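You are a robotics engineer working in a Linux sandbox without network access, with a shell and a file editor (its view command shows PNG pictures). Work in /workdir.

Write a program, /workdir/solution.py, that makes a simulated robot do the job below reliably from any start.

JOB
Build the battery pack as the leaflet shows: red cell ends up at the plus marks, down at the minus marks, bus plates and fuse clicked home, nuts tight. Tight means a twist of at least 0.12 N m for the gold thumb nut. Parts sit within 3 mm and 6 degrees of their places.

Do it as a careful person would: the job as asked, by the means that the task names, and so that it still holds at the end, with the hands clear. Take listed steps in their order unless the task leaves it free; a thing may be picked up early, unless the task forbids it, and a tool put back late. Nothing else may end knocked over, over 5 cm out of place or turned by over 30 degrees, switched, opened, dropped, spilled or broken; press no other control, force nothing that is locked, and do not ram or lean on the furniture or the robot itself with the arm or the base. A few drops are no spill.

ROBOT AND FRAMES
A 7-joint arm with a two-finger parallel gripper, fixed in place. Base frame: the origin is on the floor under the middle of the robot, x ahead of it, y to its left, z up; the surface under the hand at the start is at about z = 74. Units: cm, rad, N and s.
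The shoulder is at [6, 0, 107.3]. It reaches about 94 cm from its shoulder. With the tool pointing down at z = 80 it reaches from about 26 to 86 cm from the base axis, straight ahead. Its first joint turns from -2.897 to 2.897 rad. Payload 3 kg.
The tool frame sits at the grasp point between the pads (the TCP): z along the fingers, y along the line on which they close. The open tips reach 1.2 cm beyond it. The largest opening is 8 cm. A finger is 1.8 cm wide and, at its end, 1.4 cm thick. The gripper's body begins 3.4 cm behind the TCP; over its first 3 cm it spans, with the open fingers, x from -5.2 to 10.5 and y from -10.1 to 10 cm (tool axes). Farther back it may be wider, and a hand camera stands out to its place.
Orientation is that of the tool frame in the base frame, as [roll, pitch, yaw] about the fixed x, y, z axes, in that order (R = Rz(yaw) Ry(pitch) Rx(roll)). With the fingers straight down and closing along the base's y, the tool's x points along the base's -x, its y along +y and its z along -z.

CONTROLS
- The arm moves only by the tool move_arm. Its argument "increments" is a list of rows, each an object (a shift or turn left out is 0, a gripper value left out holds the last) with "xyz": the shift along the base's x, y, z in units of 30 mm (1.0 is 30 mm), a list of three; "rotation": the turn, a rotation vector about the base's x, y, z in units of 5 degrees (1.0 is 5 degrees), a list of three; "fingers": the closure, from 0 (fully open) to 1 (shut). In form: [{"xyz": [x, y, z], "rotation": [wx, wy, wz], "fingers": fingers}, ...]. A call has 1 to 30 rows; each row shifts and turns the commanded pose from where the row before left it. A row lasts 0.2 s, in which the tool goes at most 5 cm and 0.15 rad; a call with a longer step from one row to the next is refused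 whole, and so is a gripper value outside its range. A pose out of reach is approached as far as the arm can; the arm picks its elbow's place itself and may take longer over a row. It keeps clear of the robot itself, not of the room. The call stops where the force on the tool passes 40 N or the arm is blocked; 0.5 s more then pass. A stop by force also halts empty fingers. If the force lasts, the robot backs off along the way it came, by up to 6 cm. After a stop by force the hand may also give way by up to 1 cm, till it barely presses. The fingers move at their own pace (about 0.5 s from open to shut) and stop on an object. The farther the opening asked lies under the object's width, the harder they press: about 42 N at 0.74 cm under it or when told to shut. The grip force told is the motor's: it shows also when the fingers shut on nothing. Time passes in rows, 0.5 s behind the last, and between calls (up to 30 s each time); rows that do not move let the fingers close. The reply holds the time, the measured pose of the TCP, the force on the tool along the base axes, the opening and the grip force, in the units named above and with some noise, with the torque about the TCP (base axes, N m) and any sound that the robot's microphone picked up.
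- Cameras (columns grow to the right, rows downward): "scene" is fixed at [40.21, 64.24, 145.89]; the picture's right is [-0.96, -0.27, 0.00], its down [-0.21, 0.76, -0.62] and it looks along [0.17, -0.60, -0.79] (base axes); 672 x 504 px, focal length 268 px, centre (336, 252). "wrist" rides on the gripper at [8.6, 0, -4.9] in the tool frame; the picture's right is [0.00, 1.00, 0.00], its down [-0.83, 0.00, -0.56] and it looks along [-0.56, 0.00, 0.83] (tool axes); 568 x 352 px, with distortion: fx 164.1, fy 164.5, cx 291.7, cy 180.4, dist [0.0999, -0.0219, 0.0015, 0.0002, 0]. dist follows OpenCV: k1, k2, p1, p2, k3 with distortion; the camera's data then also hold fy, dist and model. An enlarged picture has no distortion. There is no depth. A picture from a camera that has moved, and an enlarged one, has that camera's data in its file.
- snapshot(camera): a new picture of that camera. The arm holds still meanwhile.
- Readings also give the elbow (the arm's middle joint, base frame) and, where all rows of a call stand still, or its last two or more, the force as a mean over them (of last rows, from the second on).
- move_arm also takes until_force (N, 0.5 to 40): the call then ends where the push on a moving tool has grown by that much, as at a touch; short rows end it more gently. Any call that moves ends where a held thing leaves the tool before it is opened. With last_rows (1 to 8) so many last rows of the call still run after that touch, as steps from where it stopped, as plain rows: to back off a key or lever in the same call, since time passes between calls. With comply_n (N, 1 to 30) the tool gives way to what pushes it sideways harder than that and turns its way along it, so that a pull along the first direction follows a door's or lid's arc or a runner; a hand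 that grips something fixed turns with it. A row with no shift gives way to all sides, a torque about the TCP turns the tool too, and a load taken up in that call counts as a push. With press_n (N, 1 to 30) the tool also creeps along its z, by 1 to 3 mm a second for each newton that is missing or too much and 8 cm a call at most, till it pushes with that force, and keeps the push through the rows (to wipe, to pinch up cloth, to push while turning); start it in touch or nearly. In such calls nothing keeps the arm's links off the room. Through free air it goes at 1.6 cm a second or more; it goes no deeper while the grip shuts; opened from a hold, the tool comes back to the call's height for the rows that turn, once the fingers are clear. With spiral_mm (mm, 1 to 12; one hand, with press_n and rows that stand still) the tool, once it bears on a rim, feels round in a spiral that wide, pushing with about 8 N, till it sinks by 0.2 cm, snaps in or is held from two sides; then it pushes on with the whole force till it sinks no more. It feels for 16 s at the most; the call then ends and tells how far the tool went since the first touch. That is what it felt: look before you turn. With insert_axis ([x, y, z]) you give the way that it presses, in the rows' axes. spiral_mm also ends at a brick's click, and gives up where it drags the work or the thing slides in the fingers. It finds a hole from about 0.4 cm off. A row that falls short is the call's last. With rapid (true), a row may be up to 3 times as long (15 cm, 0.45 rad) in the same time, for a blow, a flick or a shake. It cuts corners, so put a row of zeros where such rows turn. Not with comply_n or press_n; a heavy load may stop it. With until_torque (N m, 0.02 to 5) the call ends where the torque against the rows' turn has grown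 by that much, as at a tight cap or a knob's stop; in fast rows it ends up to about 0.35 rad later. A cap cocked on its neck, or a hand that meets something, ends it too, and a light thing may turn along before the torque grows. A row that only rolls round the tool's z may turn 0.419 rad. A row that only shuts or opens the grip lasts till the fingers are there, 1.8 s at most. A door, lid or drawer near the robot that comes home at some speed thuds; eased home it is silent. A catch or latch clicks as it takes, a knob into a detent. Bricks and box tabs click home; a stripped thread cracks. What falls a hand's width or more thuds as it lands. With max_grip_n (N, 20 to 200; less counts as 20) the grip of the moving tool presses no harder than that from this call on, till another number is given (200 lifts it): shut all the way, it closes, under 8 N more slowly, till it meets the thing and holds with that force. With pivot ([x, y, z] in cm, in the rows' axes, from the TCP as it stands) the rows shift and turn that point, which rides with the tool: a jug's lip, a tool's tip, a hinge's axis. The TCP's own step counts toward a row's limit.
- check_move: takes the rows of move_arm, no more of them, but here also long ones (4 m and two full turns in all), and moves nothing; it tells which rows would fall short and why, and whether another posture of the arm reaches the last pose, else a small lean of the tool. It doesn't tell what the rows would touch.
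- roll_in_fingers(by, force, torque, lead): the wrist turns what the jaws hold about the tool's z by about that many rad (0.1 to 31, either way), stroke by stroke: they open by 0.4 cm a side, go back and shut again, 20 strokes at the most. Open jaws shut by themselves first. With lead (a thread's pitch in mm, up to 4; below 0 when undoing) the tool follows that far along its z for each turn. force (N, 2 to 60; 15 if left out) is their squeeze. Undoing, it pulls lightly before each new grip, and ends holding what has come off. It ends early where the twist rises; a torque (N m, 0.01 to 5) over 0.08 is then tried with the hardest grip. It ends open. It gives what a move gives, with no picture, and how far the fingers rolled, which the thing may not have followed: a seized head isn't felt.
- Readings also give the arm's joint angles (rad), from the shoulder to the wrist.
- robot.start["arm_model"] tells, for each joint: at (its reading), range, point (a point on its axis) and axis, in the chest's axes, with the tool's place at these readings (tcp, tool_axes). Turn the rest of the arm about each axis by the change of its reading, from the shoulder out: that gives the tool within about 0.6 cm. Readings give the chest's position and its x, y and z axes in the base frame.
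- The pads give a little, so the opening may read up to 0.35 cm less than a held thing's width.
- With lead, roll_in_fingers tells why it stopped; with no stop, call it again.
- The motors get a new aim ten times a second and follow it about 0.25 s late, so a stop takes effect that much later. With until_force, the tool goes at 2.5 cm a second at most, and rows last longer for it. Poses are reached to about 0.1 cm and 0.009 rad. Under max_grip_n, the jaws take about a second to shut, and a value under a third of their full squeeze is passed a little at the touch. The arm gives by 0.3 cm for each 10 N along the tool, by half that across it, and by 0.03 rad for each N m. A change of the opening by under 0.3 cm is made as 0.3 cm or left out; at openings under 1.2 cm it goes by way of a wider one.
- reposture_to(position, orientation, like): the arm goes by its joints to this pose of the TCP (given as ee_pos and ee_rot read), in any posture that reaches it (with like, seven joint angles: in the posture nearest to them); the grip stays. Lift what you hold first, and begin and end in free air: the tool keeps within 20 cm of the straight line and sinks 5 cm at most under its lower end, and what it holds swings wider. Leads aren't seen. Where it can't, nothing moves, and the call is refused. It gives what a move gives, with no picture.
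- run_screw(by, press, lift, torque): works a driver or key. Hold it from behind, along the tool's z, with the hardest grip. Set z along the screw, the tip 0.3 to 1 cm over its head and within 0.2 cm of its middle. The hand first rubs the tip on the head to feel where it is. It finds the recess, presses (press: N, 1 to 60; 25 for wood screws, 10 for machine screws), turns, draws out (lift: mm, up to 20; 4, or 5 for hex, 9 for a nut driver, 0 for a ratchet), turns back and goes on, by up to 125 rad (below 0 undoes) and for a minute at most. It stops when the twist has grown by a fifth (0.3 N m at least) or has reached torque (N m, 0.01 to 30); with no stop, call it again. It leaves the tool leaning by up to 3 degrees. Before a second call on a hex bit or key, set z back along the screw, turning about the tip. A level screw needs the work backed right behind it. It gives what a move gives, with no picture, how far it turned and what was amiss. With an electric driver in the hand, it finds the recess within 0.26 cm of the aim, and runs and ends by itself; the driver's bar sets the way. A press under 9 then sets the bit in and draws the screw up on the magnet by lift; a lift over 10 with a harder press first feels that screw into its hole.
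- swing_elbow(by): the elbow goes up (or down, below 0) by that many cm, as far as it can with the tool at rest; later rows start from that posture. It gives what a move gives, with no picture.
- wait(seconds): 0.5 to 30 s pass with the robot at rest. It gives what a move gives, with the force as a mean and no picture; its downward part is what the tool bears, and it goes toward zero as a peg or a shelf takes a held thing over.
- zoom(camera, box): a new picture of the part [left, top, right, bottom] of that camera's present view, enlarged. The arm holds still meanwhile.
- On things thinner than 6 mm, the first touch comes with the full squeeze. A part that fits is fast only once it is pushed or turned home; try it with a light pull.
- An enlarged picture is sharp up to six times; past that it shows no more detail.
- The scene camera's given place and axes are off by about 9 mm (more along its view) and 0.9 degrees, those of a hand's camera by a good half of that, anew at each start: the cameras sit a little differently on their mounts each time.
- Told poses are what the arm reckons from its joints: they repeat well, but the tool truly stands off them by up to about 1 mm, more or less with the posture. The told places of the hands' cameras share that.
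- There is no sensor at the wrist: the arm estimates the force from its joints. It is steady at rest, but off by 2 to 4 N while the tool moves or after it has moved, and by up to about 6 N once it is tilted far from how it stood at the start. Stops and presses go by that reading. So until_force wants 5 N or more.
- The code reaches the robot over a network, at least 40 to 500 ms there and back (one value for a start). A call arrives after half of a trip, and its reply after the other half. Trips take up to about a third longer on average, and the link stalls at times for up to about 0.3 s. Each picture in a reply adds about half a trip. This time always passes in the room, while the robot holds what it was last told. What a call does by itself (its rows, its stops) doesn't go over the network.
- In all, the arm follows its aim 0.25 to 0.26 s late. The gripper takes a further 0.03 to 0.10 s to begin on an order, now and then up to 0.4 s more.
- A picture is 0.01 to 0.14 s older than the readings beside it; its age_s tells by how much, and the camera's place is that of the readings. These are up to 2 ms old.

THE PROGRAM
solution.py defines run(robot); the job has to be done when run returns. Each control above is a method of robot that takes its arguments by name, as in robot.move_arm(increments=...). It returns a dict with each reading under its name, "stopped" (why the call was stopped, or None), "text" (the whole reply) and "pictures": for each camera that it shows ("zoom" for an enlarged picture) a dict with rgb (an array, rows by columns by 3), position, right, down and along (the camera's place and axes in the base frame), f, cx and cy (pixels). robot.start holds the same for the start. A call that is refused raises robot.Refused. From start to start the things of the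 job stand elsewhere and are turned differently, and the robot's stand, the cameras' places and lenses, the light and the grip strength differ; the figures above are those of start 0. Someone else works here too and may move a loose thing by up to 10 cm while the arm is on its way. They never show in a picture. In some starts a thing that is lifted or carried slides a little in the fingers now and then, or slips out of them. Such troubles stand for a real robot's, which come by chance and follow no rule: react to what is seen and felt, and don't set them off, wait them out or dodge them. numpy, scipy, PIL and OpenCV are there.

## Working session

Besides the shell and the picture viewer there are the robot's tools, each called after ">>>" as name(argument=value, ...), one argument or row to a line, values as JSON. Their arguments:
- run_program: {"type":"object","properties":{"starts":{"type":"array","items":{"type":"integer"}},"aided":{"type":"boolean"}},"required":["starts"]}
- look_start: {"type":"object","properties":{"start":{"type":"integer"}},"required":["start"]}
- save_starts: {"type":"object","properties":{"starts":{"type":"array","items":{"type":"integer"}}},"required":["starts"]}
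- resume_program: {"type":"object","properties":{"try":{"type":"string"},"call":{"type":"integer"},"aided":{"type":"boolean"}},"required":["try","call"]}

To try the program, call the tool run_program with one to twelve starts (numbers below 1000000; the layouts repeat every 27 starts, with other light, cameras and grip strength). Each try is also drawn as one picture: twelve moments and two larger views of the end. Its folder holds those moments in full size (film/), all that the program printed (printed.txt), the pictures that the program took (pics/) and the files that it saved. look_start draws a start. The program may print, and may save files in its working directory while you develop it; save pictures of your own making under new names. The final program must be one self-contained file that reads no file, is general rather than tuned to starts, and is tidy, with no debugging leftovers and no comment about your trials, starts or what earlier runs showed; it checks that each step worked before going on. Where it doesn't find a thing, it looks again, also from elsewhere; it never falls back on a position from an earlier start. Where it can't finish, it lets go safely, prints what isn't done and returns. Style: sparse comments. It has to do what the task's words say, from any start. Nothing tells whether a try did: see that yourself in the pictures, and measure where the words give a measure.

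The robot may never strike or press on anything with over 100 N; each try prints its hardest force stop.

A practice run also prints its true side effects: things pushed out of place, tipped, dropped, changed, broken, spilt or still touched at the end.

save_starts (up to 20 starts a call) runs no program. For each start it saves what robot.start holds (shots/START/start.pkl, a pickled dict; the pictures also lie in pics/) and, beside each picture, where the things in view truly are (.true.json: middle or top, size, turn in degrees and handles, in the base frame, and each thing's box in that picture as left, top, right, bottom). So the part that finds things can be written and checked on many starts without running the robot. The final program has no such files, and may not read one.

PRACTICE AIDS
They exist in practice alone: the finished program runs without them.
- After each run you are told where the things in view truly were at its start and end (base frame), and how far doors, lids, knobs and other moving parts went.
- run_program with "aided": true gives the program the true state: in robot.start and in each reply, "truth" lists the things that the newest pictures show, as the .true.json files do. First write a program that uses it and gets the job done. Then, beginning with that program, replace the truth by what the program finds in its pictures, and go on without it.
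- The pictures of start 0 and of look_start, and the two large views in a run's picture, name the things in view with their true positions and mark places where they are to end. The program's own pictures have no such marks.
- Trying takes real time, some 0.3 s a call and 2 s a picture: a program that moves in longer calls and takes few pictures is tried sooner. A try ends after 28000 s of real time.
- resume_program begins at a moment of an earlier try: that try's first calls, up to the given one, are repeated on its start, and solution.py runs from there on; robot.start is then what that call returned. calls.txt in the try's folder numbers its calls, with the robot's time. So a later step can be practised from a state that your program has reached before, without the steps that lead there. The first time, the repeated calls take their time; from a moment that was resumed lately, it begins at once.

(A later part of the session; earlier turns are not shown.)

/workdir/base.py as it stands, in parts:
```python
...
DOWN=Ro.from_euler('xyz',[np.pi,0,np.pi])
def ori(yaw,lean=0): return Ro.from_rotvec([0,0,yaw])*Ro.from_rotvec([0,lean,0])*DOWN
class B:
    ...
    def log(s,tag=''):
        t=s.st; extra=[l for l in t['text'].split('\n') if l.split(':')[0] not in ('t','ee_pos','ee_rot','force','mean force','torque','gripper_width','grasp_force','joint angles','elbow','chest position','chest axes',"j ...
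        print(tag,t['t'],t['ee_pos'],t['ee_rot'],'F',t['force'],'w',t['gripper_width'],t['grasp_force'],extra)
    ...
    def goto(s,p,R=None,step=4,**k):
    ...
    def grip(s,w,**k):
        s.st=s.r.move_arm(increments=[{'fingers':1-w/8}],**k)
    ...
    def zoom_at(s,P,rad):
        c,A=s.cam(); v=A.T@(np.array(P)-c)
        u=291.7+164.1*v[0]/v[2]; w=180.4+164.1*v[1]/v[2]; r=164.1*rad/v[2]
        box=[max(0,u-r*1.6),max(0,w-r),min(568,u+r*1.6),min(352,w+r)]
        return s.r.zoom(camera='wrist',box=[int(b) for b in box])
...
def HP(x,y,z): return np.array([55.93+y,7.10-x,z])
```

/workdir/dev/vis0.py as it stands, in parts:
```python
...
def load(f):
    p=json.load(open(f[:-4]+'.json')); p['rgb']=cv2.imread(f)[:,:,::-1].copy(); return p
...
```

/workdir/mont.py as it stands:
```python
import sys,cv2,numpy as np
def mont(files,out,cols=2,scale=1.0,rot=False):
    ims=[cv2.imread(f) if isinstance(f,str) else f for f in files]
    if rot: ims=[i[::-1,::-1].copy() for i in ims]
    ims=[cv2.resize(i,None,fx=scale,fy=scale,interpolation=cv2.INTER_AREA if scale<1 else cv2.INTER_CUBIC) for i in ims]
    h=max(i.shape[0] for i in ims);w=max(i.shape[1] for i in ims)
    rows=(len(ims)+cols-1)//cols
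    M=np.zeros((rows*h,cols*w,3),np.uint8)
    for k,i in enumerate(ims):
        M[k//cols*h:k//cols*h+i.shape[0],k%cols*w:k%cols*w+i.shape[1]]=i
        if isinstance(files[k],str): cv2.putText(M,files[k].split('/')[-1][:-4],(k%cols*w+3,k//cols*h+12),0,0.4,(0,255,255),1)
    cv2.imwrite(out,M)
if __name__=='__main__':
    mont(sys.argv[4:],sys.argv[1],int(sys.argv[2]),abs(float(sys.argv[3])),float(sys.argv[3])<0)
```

```bash
cd /workdir; d=$(ls -d runs/* | tail -1); cat $d/printed.txt | head -48
```

```text
go [-0.02 -0.19  0.12] [-1.  0. -1.] [ 131  -35   89 2553    5  623  215]
step [-0.02  0.    0.09] [-1.  0. -1.] [ 133  -33   91 2552    5  623  220]
step [-0.06 -0.03  0.09] [-1. -0.  2.] [ 133  -33   91 2552    5  623  218]
step [-0.07 -0.06  0.09] [-1. -0.  2.] [ 133  -33   91 2552    5  623  218]
step [ 0.   -0.03  0.08] [-1. -0.  2.] [ 133  -30   93 2548    5  623  220]
step [-0.03 -0.06  0.08] [-1. -0.  2.] [ 133  -30   93 2548    5  623  220]
step [-0.05 -0.08  0.08] [-1. -0.  2.] [ 133  -30   93 2548    5  623  220]
step [-0.   -0.05  0.07] [-1. -0.  2.] [ 134  -28   93 2545    3  625  222]
step [-0.04 -0.07  0.07] [-1. -0.  2.] [ 134  -28   93 2545    5  625  222]
step [-0.06 -0.1   0.07] [-1. -0.  2.] [ 134  -28   93 2545    5  625  222]
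step [-0.08  0.03  0.08] [-1. -0.  2.] [ 134  -26   94 2543    3  625  225]
step [-0.1   0.    0.08] [-1. -0.  2.] [ 134  -26   94 2543    5  625  225]
step [-0.13 -0.02  0.08] [-1. -0.  2.] [ 134  -26   94 2543    5  625  225]
step [-0.05  0.    0.09] [-1. -0.  2.] [ 136  -24   94 2541    3  625  225]
step [-0.08 -0.02  0.09] [-1. -0.  2.] [ 136  -24   94 2541    3  625  225]
back [-0.09 -0.02  0.  ] [-1. -0.  2.] [ 133  -33   93 2555    5  621  220]
back [-0.07  0.07  0.03] [-3.  0. -1.] [ 133  -33   93 2553    3  621  222]
back [-0.13 -0.02  0.12] [ 2. -3.  2.] [ 129  -38   94 2557    9  618  216]
back [-0.09  0.01  0.06] [-2.  2.  2.] [ 127  -33   96 2552    3  625  220]
back [-0.03 -0.01  0.04] [-1.  3.  2.] [ 126  -31   98 2550    5  627  218]
back [-0.06  0.02  0.03] [-2.  2.  2.] [ 126  -33   98 2552    3  623  220]
back [-0.14 -0.02  0.06] [ 2. -2.  2.] [ 126  -37   99 2557    9  620  215]
back [-0.05  0.    0.04] [-1. -2.  1.] [ 126  -33   99 2555    3  618  220]
back small [-0.09  0.01  0.04] [-1. -0.  2.] [ 126  -35   99 2553    7  621  218]
back small [-0.09 -0.04  0.03] [-1. -0.  2.] [ 124  -35   99 2553    5  621  218]
back small [-0.11  0.04  0.  ] [-1. -0.  2.] [ 126  -33   99 2555    5  621  220]
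back small [-0.12  0.05  0.05] [-1. -0.  1.] [ 126  -35   99 2555    5  621  220]
back small [-0.09  0.03  0.09] [-1. -0.  1.] [ 126  -35   99 2553    5  623  220]
back small [-0.06  0.    0.09] [-1. -0.  1.] [ 124  -35   99 2553    5  623  220]
down [-0.04  0.    0.1 ] [-1. -0.  1.] [ 124  -23   99 2555    3  609  220]
down [-0.03 -0.01  0.08] [-1. -0.  2.] [ 124  -10   99 2557    2  593  222]
down [-0.05  0.01  0.04] [-1. -0.  1.] [ 124    3   99 2559    0  579  223]
down [-0.02  0.02  0.07] [-1. -0.  1.] [ 124   16   99 2560   -3  565  225]
down [-0.03 -0.02  0.04] [-1. -0.  1.] [ 124   30   99 2562   -5  552  227]
down [-0.02  0.01  0.07] [-1. -0.  1.] [ 124   42   99 2562   -9  538  229]
rest [-0.03  0.01  0.06] [-1. -0.  2.] [ 124   42   99 2564   -9  538  229]
at [-0.08  0.    0.09] [-1. -0.  2.] [ 461  485  216 2183 -213  492  838]
grip 63.5 [48.84, 35.47, 80.78] [-3.141, 0.0, -3.14] F [0.5, 2.7, 0.7] w 2.03 29.2 []
lift 65.2 [48.85, 35.51, 84.07] [-3.141, 0.0, -3.14] F [1.1, 2.3, -1.1] w 2.03 29.3 []
lift 66.5 [48.82, 35.46, 93.04] [3.142, -0.002, -3.14] F [0.0, 1.8, -1.4] w 2.03 28.8 []
down 70.1 [48.89, 35.48, 80.77] [3.142, 0.0, -3.14] F [-0.5, 1.3, -1.4] w 2.03 28.3 ["stopped in row 5: the force on the tool changed by as much as was asked; the commanded pose now lies on the row's line, as far along as the tool got"]
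at [-0.1   0.    0.02] [2. 0. 2.] [ 471  703  195 1777 -201  681  775]
grip 80.5 [58.13, 39.88, 80.73] [3.14, 0.0, -3.14] F [-1.4, 0.9, -0.1] w 2.03 28.6 []
lift 82.2 [58.15, 39.86, 83.93] [3.142, 0.0, -3.14] F [0.2, 2.0, -2.1] w 2.03 29.3 []
lift 83.6 [58.07, 39.85, 92.98] [3.142, -0.002, -3.14] F [0.4, 1.1, -0.7] w 2.03 29.1 []
down 87.7 [58.24, 39.91, 80.74] [3.14, 0.0, -3.14] F [-1.0, 0.6, -1.2] w 2.03 29.2 ["stopped in row 9: the force on the tool changed by as much as was asked; the commanded pose now lies on the row's line, as far along as the tool got"]
at [-0.04  0.   -0.06] [2. 0. 2.] [ 188  504  110 2138 -108  504  377]
grip 98.7 [60.28, 17.1, 80.66] [3.14, 0.0, -3.14] F [-0.3, 2.0, 1.3] w 2.05 28.9 []
```

```bash
cd /workdir; cat >> base.py <<'E'
def settle(b,p,R=None,tol=0.04):
    p=np.array(p,float); R=R or b.cR
    b.goto(p+b.bias,R)
    for i in range(5):
        e=(p-b.p)
        if np.linalg.norm(e[:2])<tol: break
        b.goto(b.cp+0.7*e)
    b.bias=b.cp-p
def down(b,dz,f=8,step=0.15):
    b.goto(b.cp+[0,0,-dz],step=step,until_force=f)
def rad(d): return np.radians(d)
E
cat base.py > solution.py; cat >> solution.py <<'E'
def run(robot):
    b=B(robot); b.bias=np.zeros(3)
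    # spacer
    R=ori(rad(19)); b.goto([40.23,-3.42,90],R); b.grip(7); settle(b,[40.23,-3.42,77.5],R); down(b,2.15); b.log('at spacer'); b.grip(0); b.log('grip')
    b.goto(b.cp+[0,0,12],step=1.5); b.log('lift'); b.zoom_at(b.p,7)
    R=ori(rad(-90)); b.goto(HP(0,0,90),R,step=2); settle(b,HP(0,0,86.3),R); b.log('over'); b.zoom_at(b.p+[0,0,-2],7)
    down(b,5.5); b.log('spacer down'); b.grip(7); b.log('open'); b.goto(HP(0,0,92)); b.goto(HP(0,0,92),DOWN); b.zoom_at(HP(0,0,82),6)
    for (x,y,a),hx in (((64.83,9.7,-106),-2.5),((71.83,16.9,-99),2.5)):
        R=ori(rad(a+90)); b.goto([x,y,90],R); b.grip(3); settle(b,[x,y,77],R); down(b,1.45); b.log('at plate'); b.grip(0); b.log('grip')
        b.goto(b.cp+[0,0,13],step=1.5); b.log('lift'); b.zoom_at(b.p,3)
        R=DOWN; b.goto(HP(hx,0,89),R,step=2); settle(b,HP(hx,0,84.5),R); b.zoom_at(b.p+[0,0,-1],4)
        down(b,2,8,0.1); b.log('plate down');
        b.st=robot.move_arm(increments=[{}]*6,press_n=25); b.log('press'); b.cp=b.p
        b.grip(3); b.goto(HP(0,0,92)); b.zoom_at(HP(0,0,82),5)
    R=ori(rad(11)); b.goto([67.03,-18.6,92],R); b.grip(7); settle(b,[67.03,-18.6,78.5],R); down(b,2.8); b.log('at lid'); b.grip(0); b.log('grip')
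    b.goto(b.cp+[0,0,13],step=1.5); b.log('lift'); b.zoom_at(b.p,7)
    R=ori(rad(90)); b.goto(HP(0,0,90),R,step=2); settle(b,HP(0,0,86.7),R); b.log('over'); b.zoom_at(b.p+[0,0,-2],7)
    down(b,4); b.log('lid down'); b.grip(7); b.goto(HP(0,0,93)); b.goto(HP(0,0,93),DOWN); b.zoom_at(HP(0,0,83),6)
    for (x,y),hx,yaw in (((62.54,-5.76),-6.2,0),((61.43,-0.4),6.2,-1.57)):
        R=ori(yaw); b.goto([x,y,92],R); b.grip(3); settle(b,[x,y,77],R); down(b,1.6); b.log('at nut'); b.grip(0); b.log('grip')
        b.goto(b.cp+[0,0,14],step=1.5); b.log('lift'); b.zoom_at(b.p,2.5)
        R=DOWN; b.goto(HP(hx,0,90),R,step=2); settle(b,HP(hx,0,86.4),R); b.zoom_at(b.p+[0,0,-1],3)
        down(b,1.5,6,0.1); b.log('nut down'); b.zoom_at(b.p+[0,0,-1],3)
        for i in range(4):
            b.st=robot.roll_in_fingers(by=31,force=15,torque=0.2,lead=0.8); b.log('roll'); b.zoom_at(b.p+[0,0,-1],3)
            if 'twist' in b.st['text'] or 'tight' in b.st['text']: break
        b.cp,b.cR=b.p,b.R; b.goto(b.cp+[0,0,8]); b.goto(HP(0,0,93),DOWN)
    b.zoom_at(HP(0,0,83),6)
E
```

```text
(no output)
```

>>> run_program(
  starts=[1],
)

```text
start 1: the program ran to its end; ended at 355 s after 130 calls; force stops 7, the hardest at 57 N; side effects: none; picture: runs/009_start1/film.png
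truly, at the start (base frame, cm): lithium cell middle [49.0, 35.4, 77.5], turned -12.0 degrees; lithium cell middle [58.3, 23.7, 77.9], turned 90.0 degrees; lithium cell middle [58.3, 28.5, 77.9], turned 90.0 degrees; lithium cell middle [53.5, 23.7, 77.9], turned 90.0 degrees; lithium cell middle [58.3, 39.8, 77.5], turned 49.0 degrees; lithium cell middle [60.4, 17.0, 77.5], turned 157.0 degrees; lithium cell middle [63.1, 28.5, 77.9], turned 90.0 degrees; lithium cell middle [67.9, 23.7, 77.9], turned 90.0 degrees; grey cell spacer middle [40.3, -3.5, 75.0], turned 19.0 degrees; blue pack lid middle [67.1, -18.7, 75.7], turned -169.0 degrees; copper bus plate middle [71.9, 16.8, 74.6], turned -99.0 degrees; copper bus plate middle [64.9, 9.6, 74.6], turned -106.0 degrees; gold thumb nut middle [61.5, -0.5, 74.6], turned -31.0 degrees; gold thumb nut middle [62.6, -5.9, 74.6], turned -175.0 degrees; orange fuse middle [66.1, -1.3, 74.4], turned 99.0 degrees; cell holder middle [56.0, 7.0, 79.4], turned -90.0 degrees
truly, at the end (base frame, cm): lithium cell middle [49.0, 35.4, 77.5], turned -12.0 degrees; lithium cell middle [58.3, 23.7, 77.9], turned 90.0 degrees; lithium cell middle [58.3, 28.5, 77.9], turned 90.0 degrees; lithium cell middle [53.5, 23.7, 77.9], turned 90.0 degrees; lithium cell middle [58.3, 39.8, 77.5], turned 49.0 degrees; lithium cell middle [60.4, 17.0, 77.5], turned 157.0 degrees; lithium cell middle [63.1, 28.5, 77.9], turned 90.0 degrees; lithium cell middle [67.9, 23.7, 77.9], turned 90.0 degrees; grey cell spacer middle [56.0, 7.0, 81.6], turned -90.0 degrees; blue pack lid middle [56.0, 7.0, 83.5], turned -90.0 degrees; copper bus plate middle [64.9, 9.6, 74.6], turned -106.0 degrees; gold thumb nut middle [56.0, 13.2, 84.1], turned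 157.0 degrees; orange fuse middle [66.1, -1.3, 74.4], turned 99.0 degrees; cell holder middle [56.0, 7.0, 79.4], turned -90.0 degrees; battery pack leaflet middle [88.4, 12.7, 87.3], turned -83.0 degrees
est at 40 N']
nut down 146.8 [55.9, 13.29, 85.69] [-3.14, 0.009, -3.14] F [-0.1, 1.9, -0.3] w 1.66 29.3 ['stops so far: 1, the hardest at 40 N', "stopped in row 13: the force on the tool changed by as much as was asked; the commanded pose now lies on the row's line, as far along as the tool got"]
roll 215.2 [55.93, 13.1, 85.46] [3.126, 0.007, 1.566] F [1.3, 2.9, -1.5] w 2.66 0.0 ['stops so far: 1, the hardest at 40 N', 'fingers rolled: 20.42', 'strokes: 8']
roll 283.8 [56.08, 13.1, 85.42] [3.138, -0.012, 1.039] F [-0.9, 1.1, -1.4] w 2.65 0.0 ['stops so far: 1, the hardest at 40 N', 'fingers rolled: 19.373', 'strokes: 7']
roll 307.7 [56.08, 13.2, 85.36] [3.137, 0.002, 3.035] F [1.5, 1.4, -0.8] w 2.66 0.0 ['stops so far: 1, the hardest at 40 N', 'fingers rolled: 2.199', 'strokes: 3', 'stopped: the twist at the wrist rose to the torque asked for']
at nut 324.0 [62.1, -0.53, 80.52] [-3.072, -0.051, 1.581] F [1.4, 0.7, 3.1] w 2.97 0.1 ['stops so far: 7, the hardest at 57 N', "stopped in row 4: the force on the tool changed by as much as was asked; the commanded pose now lies on the row's line, as far along as the tool got"]
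grip 325.1 [62.11, -0.55, 80.54] [-3.075, -0.045, 1.583] F [1.7, 0.0, 2.7] w 0.0 22.8 ['stops so far: 7, the hardest at 57 N']
lift 327.9 [62.08, -0.51, 94.5] [-3.077, -0.043, 1.583] F [1.3, 0.9, -1.6] w 0.0 22.4 ['stops so far: 7, the hardest at 57 N']
nut down 341.0 [55.89, 0.9, 85.73] [3.13, 0.0, -3.14] F [1.1, 0.4, 1.2] w 0.0 22.8 ['stops so far: 7, the hardest at 57 N', "stopped in row 11: the force on the tool changed by as much as was asked; the commanded pose now lies on the row's line, as far along as the tool got"]
roll 343.6 [55.9, 0.91, 85.73] [3.128, 0.002, -3.14] F [1.3, 0.4, 1.0] w 0.0 22.1 ['stops so far: 7, the hardest at 57 N', 'fingers rolled: 0.0', 'strokes: 0', 'stopped: the jaws are shut, and hold nothing']
roll 346.3 [55.9, 0.91, 85.73] [3.128, 0.002, -3.14] F [1.1, 0.4, 1.0] w 0.0 22.5 ['stops so far: 7, the hardest at 57 N', 'fingers rolled: 0.0', 'strokes: 0', 'stopped: the jaws are shut, and hold nothing']
roll 348.9 [55.9, 0.91, 85.73] [3.128, 0.002, -3.14] F [1.3, 0.6, 1.0] w 0.0 22.7 ['stops so far: 7, the hardest at 57 N', 'fingers rolled: 0.0', 'strokes: 0', 'stopped: the jaws are shut, and hold nothing']
roll 351.6 [55.9, 0.91, 85.73] [3.128, 0.002, -3.14] F [1.1, 0.5, 1.0] w 0.0 22.8 ['stops so far: 7, the hardest at 57 N', 'fingers rolled: 0.0', 'strokes: 0', 'stopped: the jaws are shut, and hold nothing']
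```

```bash
cd /workdir; d=$(ls -d runs/* | tail -1); cat $d/printed.txt | sed 's/stopped in row \([0-9]*\): the force on the tool changed.*got/FORCE\1/'| head -22; cd $d/pics; F=($(ls *zoom.png)); echo ${F[@]}; python3 /workdir/mont.py /workdir/pics/m.png 4 0.7 ${F[@]:0:24}
```

```text
at spacer 8.1 [40.25, -3.45, 75.42] [3.14, 0.003, -2.815] F [-1.3, 1.3, 0.6] w 7.0 0.0 []
grip 9.2 [40.25, -3.46, 75.42] [3.14, 0.003, -2.815] F [-1.4, 1.3, 0.6] w 5.2 28.9 []
lift 11.9 [40.14, -3.48, 87.41] [3.14, 0.003, -2.815] F [-0.1, 1.0, -0.4] w 5.2 29.2 []
over 20.9 [55.92, 7.1, 86.3] [3.14, 0.0, 1.569] F [-0.4, 1.2, -1.2] w 5.2 28.8 []
spacer down 29.5 [55.98, 7.11, 82.01] [3.14, 0.0, 1.569] F [0.0, 1.5, 0.2] w 5.2 29.3 ["FORCE4"]
open 30.6 [55.92, 7.09, 81.99] [3.14, 0.0, 1.569] F [0.3, 1.2, -0.5] w 7.0 0.0 []
at plate 41.9 [64.8, 9.74, 79.41] [-3.14, -0.017, 2.864] F [-0.5, 2.9, 1.3] w 3.01 0.0 ['stops so far: 1, the hardest at 40 N', "FORCE5"]
grip 43.1 [64.8, 9.73, 79.46] [3.142, -0.009, 2.864] F [-0.1, 2.8, 2.7] w 0.0 22.0 ['stops so far: 1, the hardest at 40 N']
lift 45.6 [64.81, 9.66, 92.27] [-3.14, -0.003, 2.864] F [0.4, 1.0, -1.1] w 0.0 22.6 ['stops so far: 1, the hardest at 40 N']
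plate down 54.1 [55.9, 9.56, 84.8] [3.142, 0.011, -3.14] F [0.2, 1.9, 0.2] w 0.0 21.7 ['stops so far: 1, the hardest at 40 N']
press 56.1 [56.09, 9.56, 83.74] [-3.141, 0.017, -3.142] F [-6.9, -1.0, 24.0] w 0.0 22.6 ['stops so far: 1, the hardest at 40 N']
at plate 68.5 [71.82, 16.92, 75.59] [-3.14, 0.007, 2.986] F [0.8, 0.9, 1.1] w 3.01 0.0 ['stops so far: 1, the hardest at 40 N']
grip 69.7 [71.81, 16.92, 75.6] [-3.14, 0.007, 2.986] F [0.7, 0.9, 1.3] w 1.46 29.0 ['stops so far: 1, the hardest at 40 N']
lift 72.2 [71.75, 16.87, 88.51] [-3.138, 0.007, 2.986] F [1.6, 2.0, -1.4] w 1.46 29.0 ['stops so far: 1, the hardest at 40 N']
plate down 81.3 [55.98, 4.64, 83.61] [-3.138, 0.008, 3.138] F [-1.0, 0.4, 0.9] w 1.46 29.4 ['stops so far: 1, the hardest at 40 N', "FORCE13"]
press 83.2 [56.1, 4.61, 83.43] [-3.138, 0.017, 3.138] F [-6.9, -1.0, 23.6] w 1.46 28.9 ['heard: snap', 'stops so far: 1, the hardest at 40 N']
at lid 101.0 [67.08, -18.55, 75.66] [-3.14, 0.01, -2.955] F [0.1, 2.2, -0.7] w 6.97 0.2 ['stops so far: 1, the hardest at 40 N']
grip 102.7 [67.07, -18.54, 75.68] [-3.141, 0.01, -2.955] F [0.0, 2.5, -1.1] w 5.26 29.1 ['stops so far: 1, the hardest at 40 N']
lift 105.2 [67.03, -18.57, 88.61] [-3.141, 0.01, -2.955] F [0.4, 0.2, -2.0] w 5.26 28.4 ['stops so far: 1, the hardest at 40 N']
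over 113.2 [55.92, 7.09, 86.66] [-3.141, 0.01, -1.573] F [-0.2, 2.2, -1.3] w 5.26 29.1 ['stops so far: 1, the hardest at 40 N']
lid down 118.9 [55.87, 7.19, 83.48] [-3.141, 0.01, -1.573] F [-0.1, 2.3, -0.5] w 5.26 28.8 ['stops so far: 1, the hardest at 40 N', "FORCE23"]
at nut 135.0 [62.55, -5.75, 75.7] [3.142, 0.014, -3.138] F [-0.6, 1.8, -0.5] w 2.95 0.0 ['stops so far: 1, the hardest at 40 N']
008_zoom.png 016_zoom.png 024_zoom.png 032_zoom.png 036_zoom.png 043_zoom.png 054_zoom.png 059_zoom.png 065_zoom.png 080_zoom.png 087_zoom.png 093_zoom.png 103_zoom.png 107_zoom.png 109_zoom.png 112_zoom.png 115_zoom.png 118_zoom.png 133_zoom.png 141_zoom.png 143_zoom.png 146_zoom.png 148_zoom.png 150_zoom.png 152_zoom.png 155_zoom.png
```

View /workdir/pics/m.png

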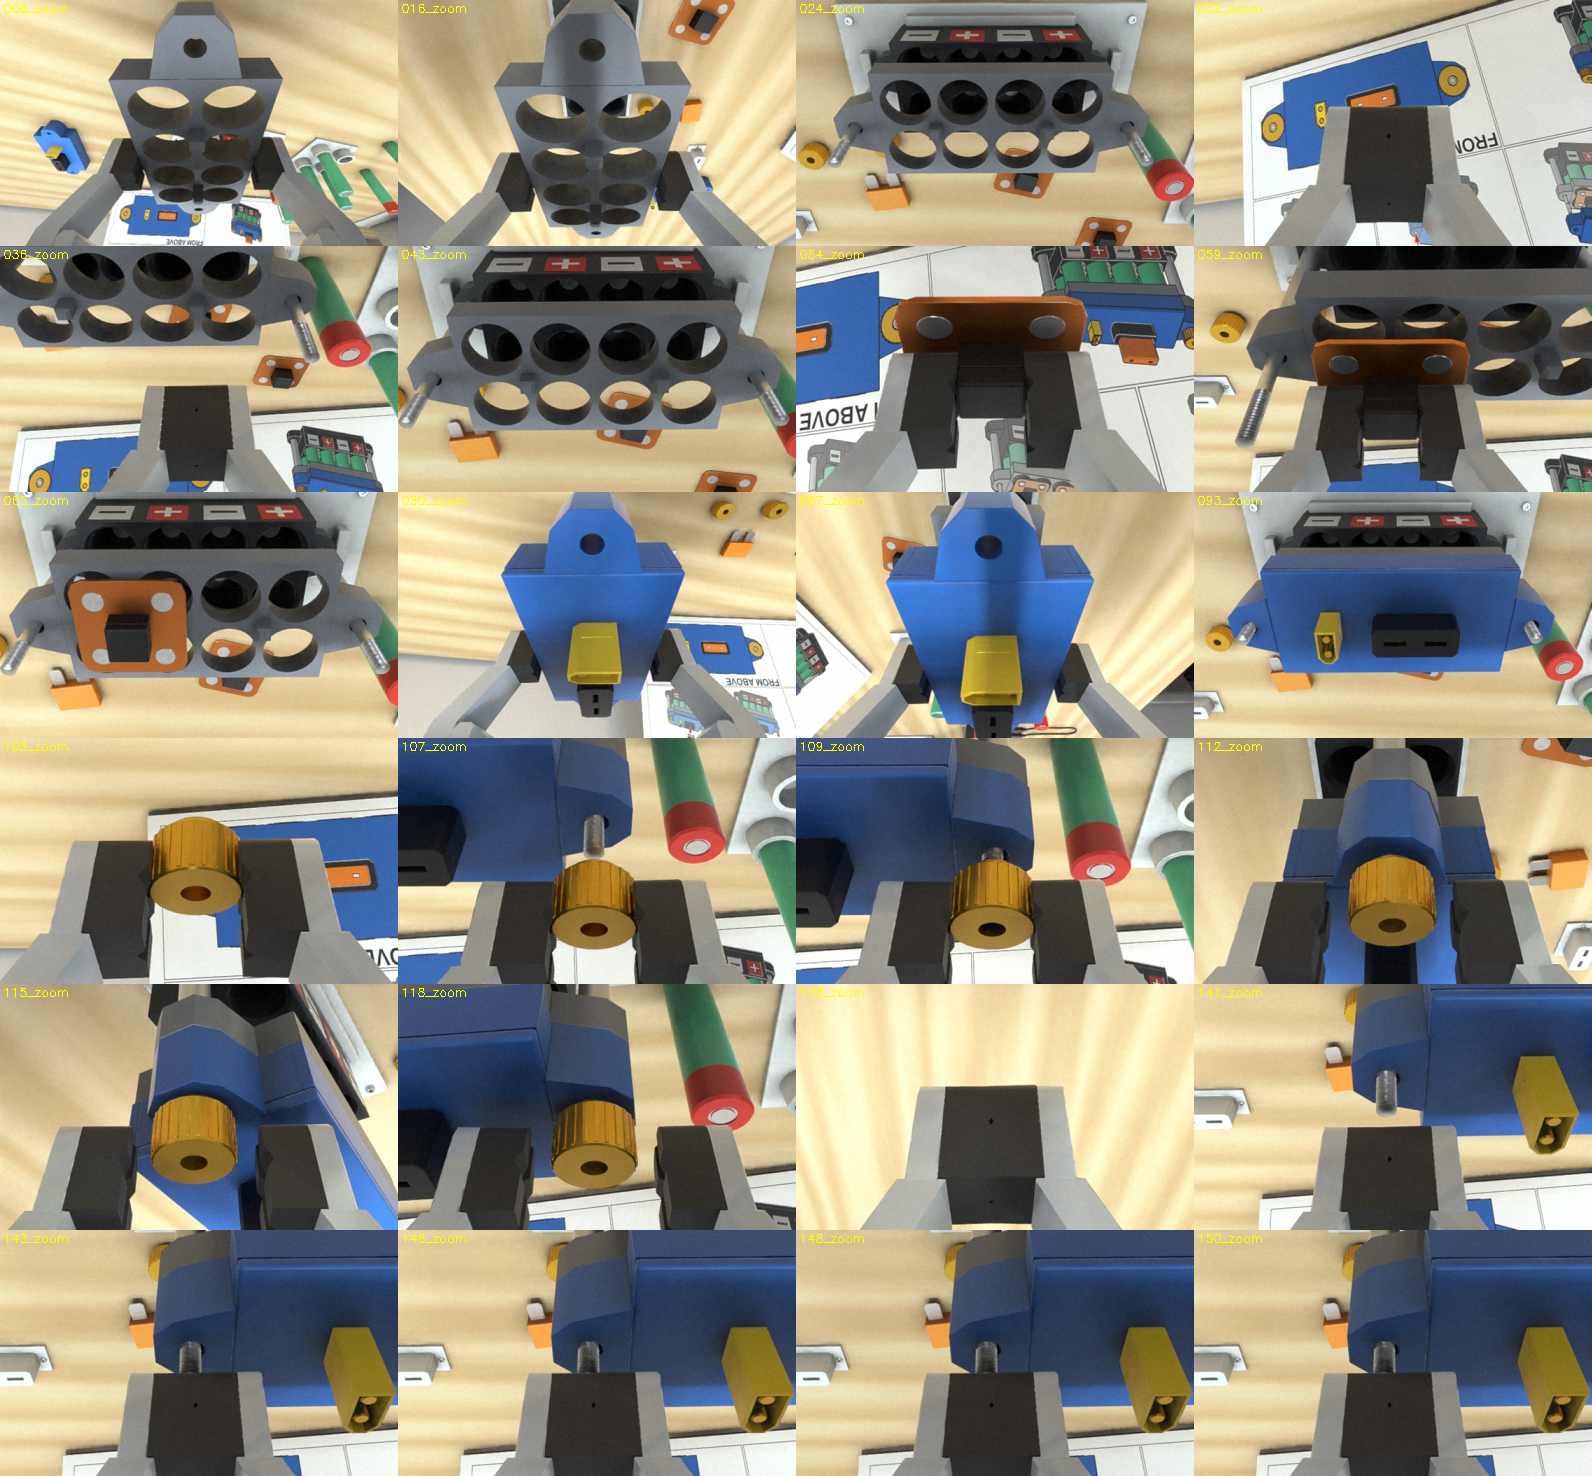

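```bash
cd /workdir; python3 - <<'E' > table.txt
import pickle,numpy as np
H={0:(56,12,0),1:(56,7,0),2:(56,2,0),3:(38.2,48.1,45),4:(38.2,55.2,45),5:(41.7,44.5,45),6:(45.3,55.2,45),7:(56,12,0),8:(71,7,0),9:(34.7,51.6,45),10:(45.3,48.1,45),11:(56,17,0),12:(34.6,51.6,45),13:(45.3,48.1,45)}
T={}
import sys
for s,h in H.items():
    d=pickle.load(open(f'shots/{s}/start.pkl','rb')); T[tuple(d['ee_pos'][:2])]=h
    c=d['pictures']['scene']; a=c['position']+c['along']*(74-c['position'][2])/c['along'][2]; print(s,a.round(0),h,file=sys.stderr)
print('TAB=',T)
E
cat base.py table.txt > solution.py; cat >> solution.py <<'E'
def run(robot):
    b=B(robot)
    k=min(TAB,key=lambda k:np.linalg.norm(np.array(k)-b.p[:2])); x,y,a=TAB[k]; a=np.radians(a)
    def W(u,v,z): return np.array([x+u*np.cos(a)-v*np.sin(a),y+u*np.sin(a)+v*np.cos(a),z])
    c=robot.start['pictures']['scene']; aim=c['position']+c['along']*(74-c['position'][2])/c['along'][2]
    az=np.arctan2(aim[1],aim[0]-6); r=np.clip(np.hypot(aim[1],aim[0]-6)-8,35,55)
    b.goto([b.p[0],b.p[1],108]); b.goto([6+r*np.cos(az),r*np.sin(az),108],ori(az)); robot.zoom(camera='wrist',box=[100,0,480,235])
    for u,v in ((-5,-20),(-5,0),(-5,20),(11,20),(11,0),(11,-20)):
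        p=W(u,v,97); d=p[:2]-[6,0]; p[:2]=[6,0]+d*min(1,76/np.linalg.norm(d))
        b.goto(p,ori(a)); robot.zoom(camera='wrist',box=[112,4,472,226])
    for yaw,u,z in ((-1.4,0,93),(0,0,93),(1.57,0,93),(3.1,0,93)):
        b.goto(W(u,0,z),ori(a+yaw)); b.zoom_at(W(0,0,77.5),7.5 if abs(abs(yaw)-1.5)>1 else 9)
E
```

```text
0 [55. 10. 74.] (56, 12, 0)
1 [64. -4. 74.] (56, 7, 0)
2 [85. 41. 74.] (56, 2, 0)
3 [ 52. 145.  74.] (38.2, 48.1, 45)
4 [12. 43. 74.] (38.2, 55.2, 45)
5 [52. 57. 74.] (41.7, 44.5, 45)
6 [14. 41. 74.] (45.3, 55.2, 45)
7 [82. 14. 74.] (56, 12, 0)
8 [100.  21.  74.] (71, 7, 0)
9 [20. 22. 74.] (34.7, 51.6, 45)
10 [ 5. 38. 74.] (45.3, 48.1, 45)
11 [82. 42. 74.] (56, 17, 0)
12 [23. 40. 74.] (34.6, 51.6, 45)
13 [ 6. 35. 74.] (45.3, 48.1, 45)
```

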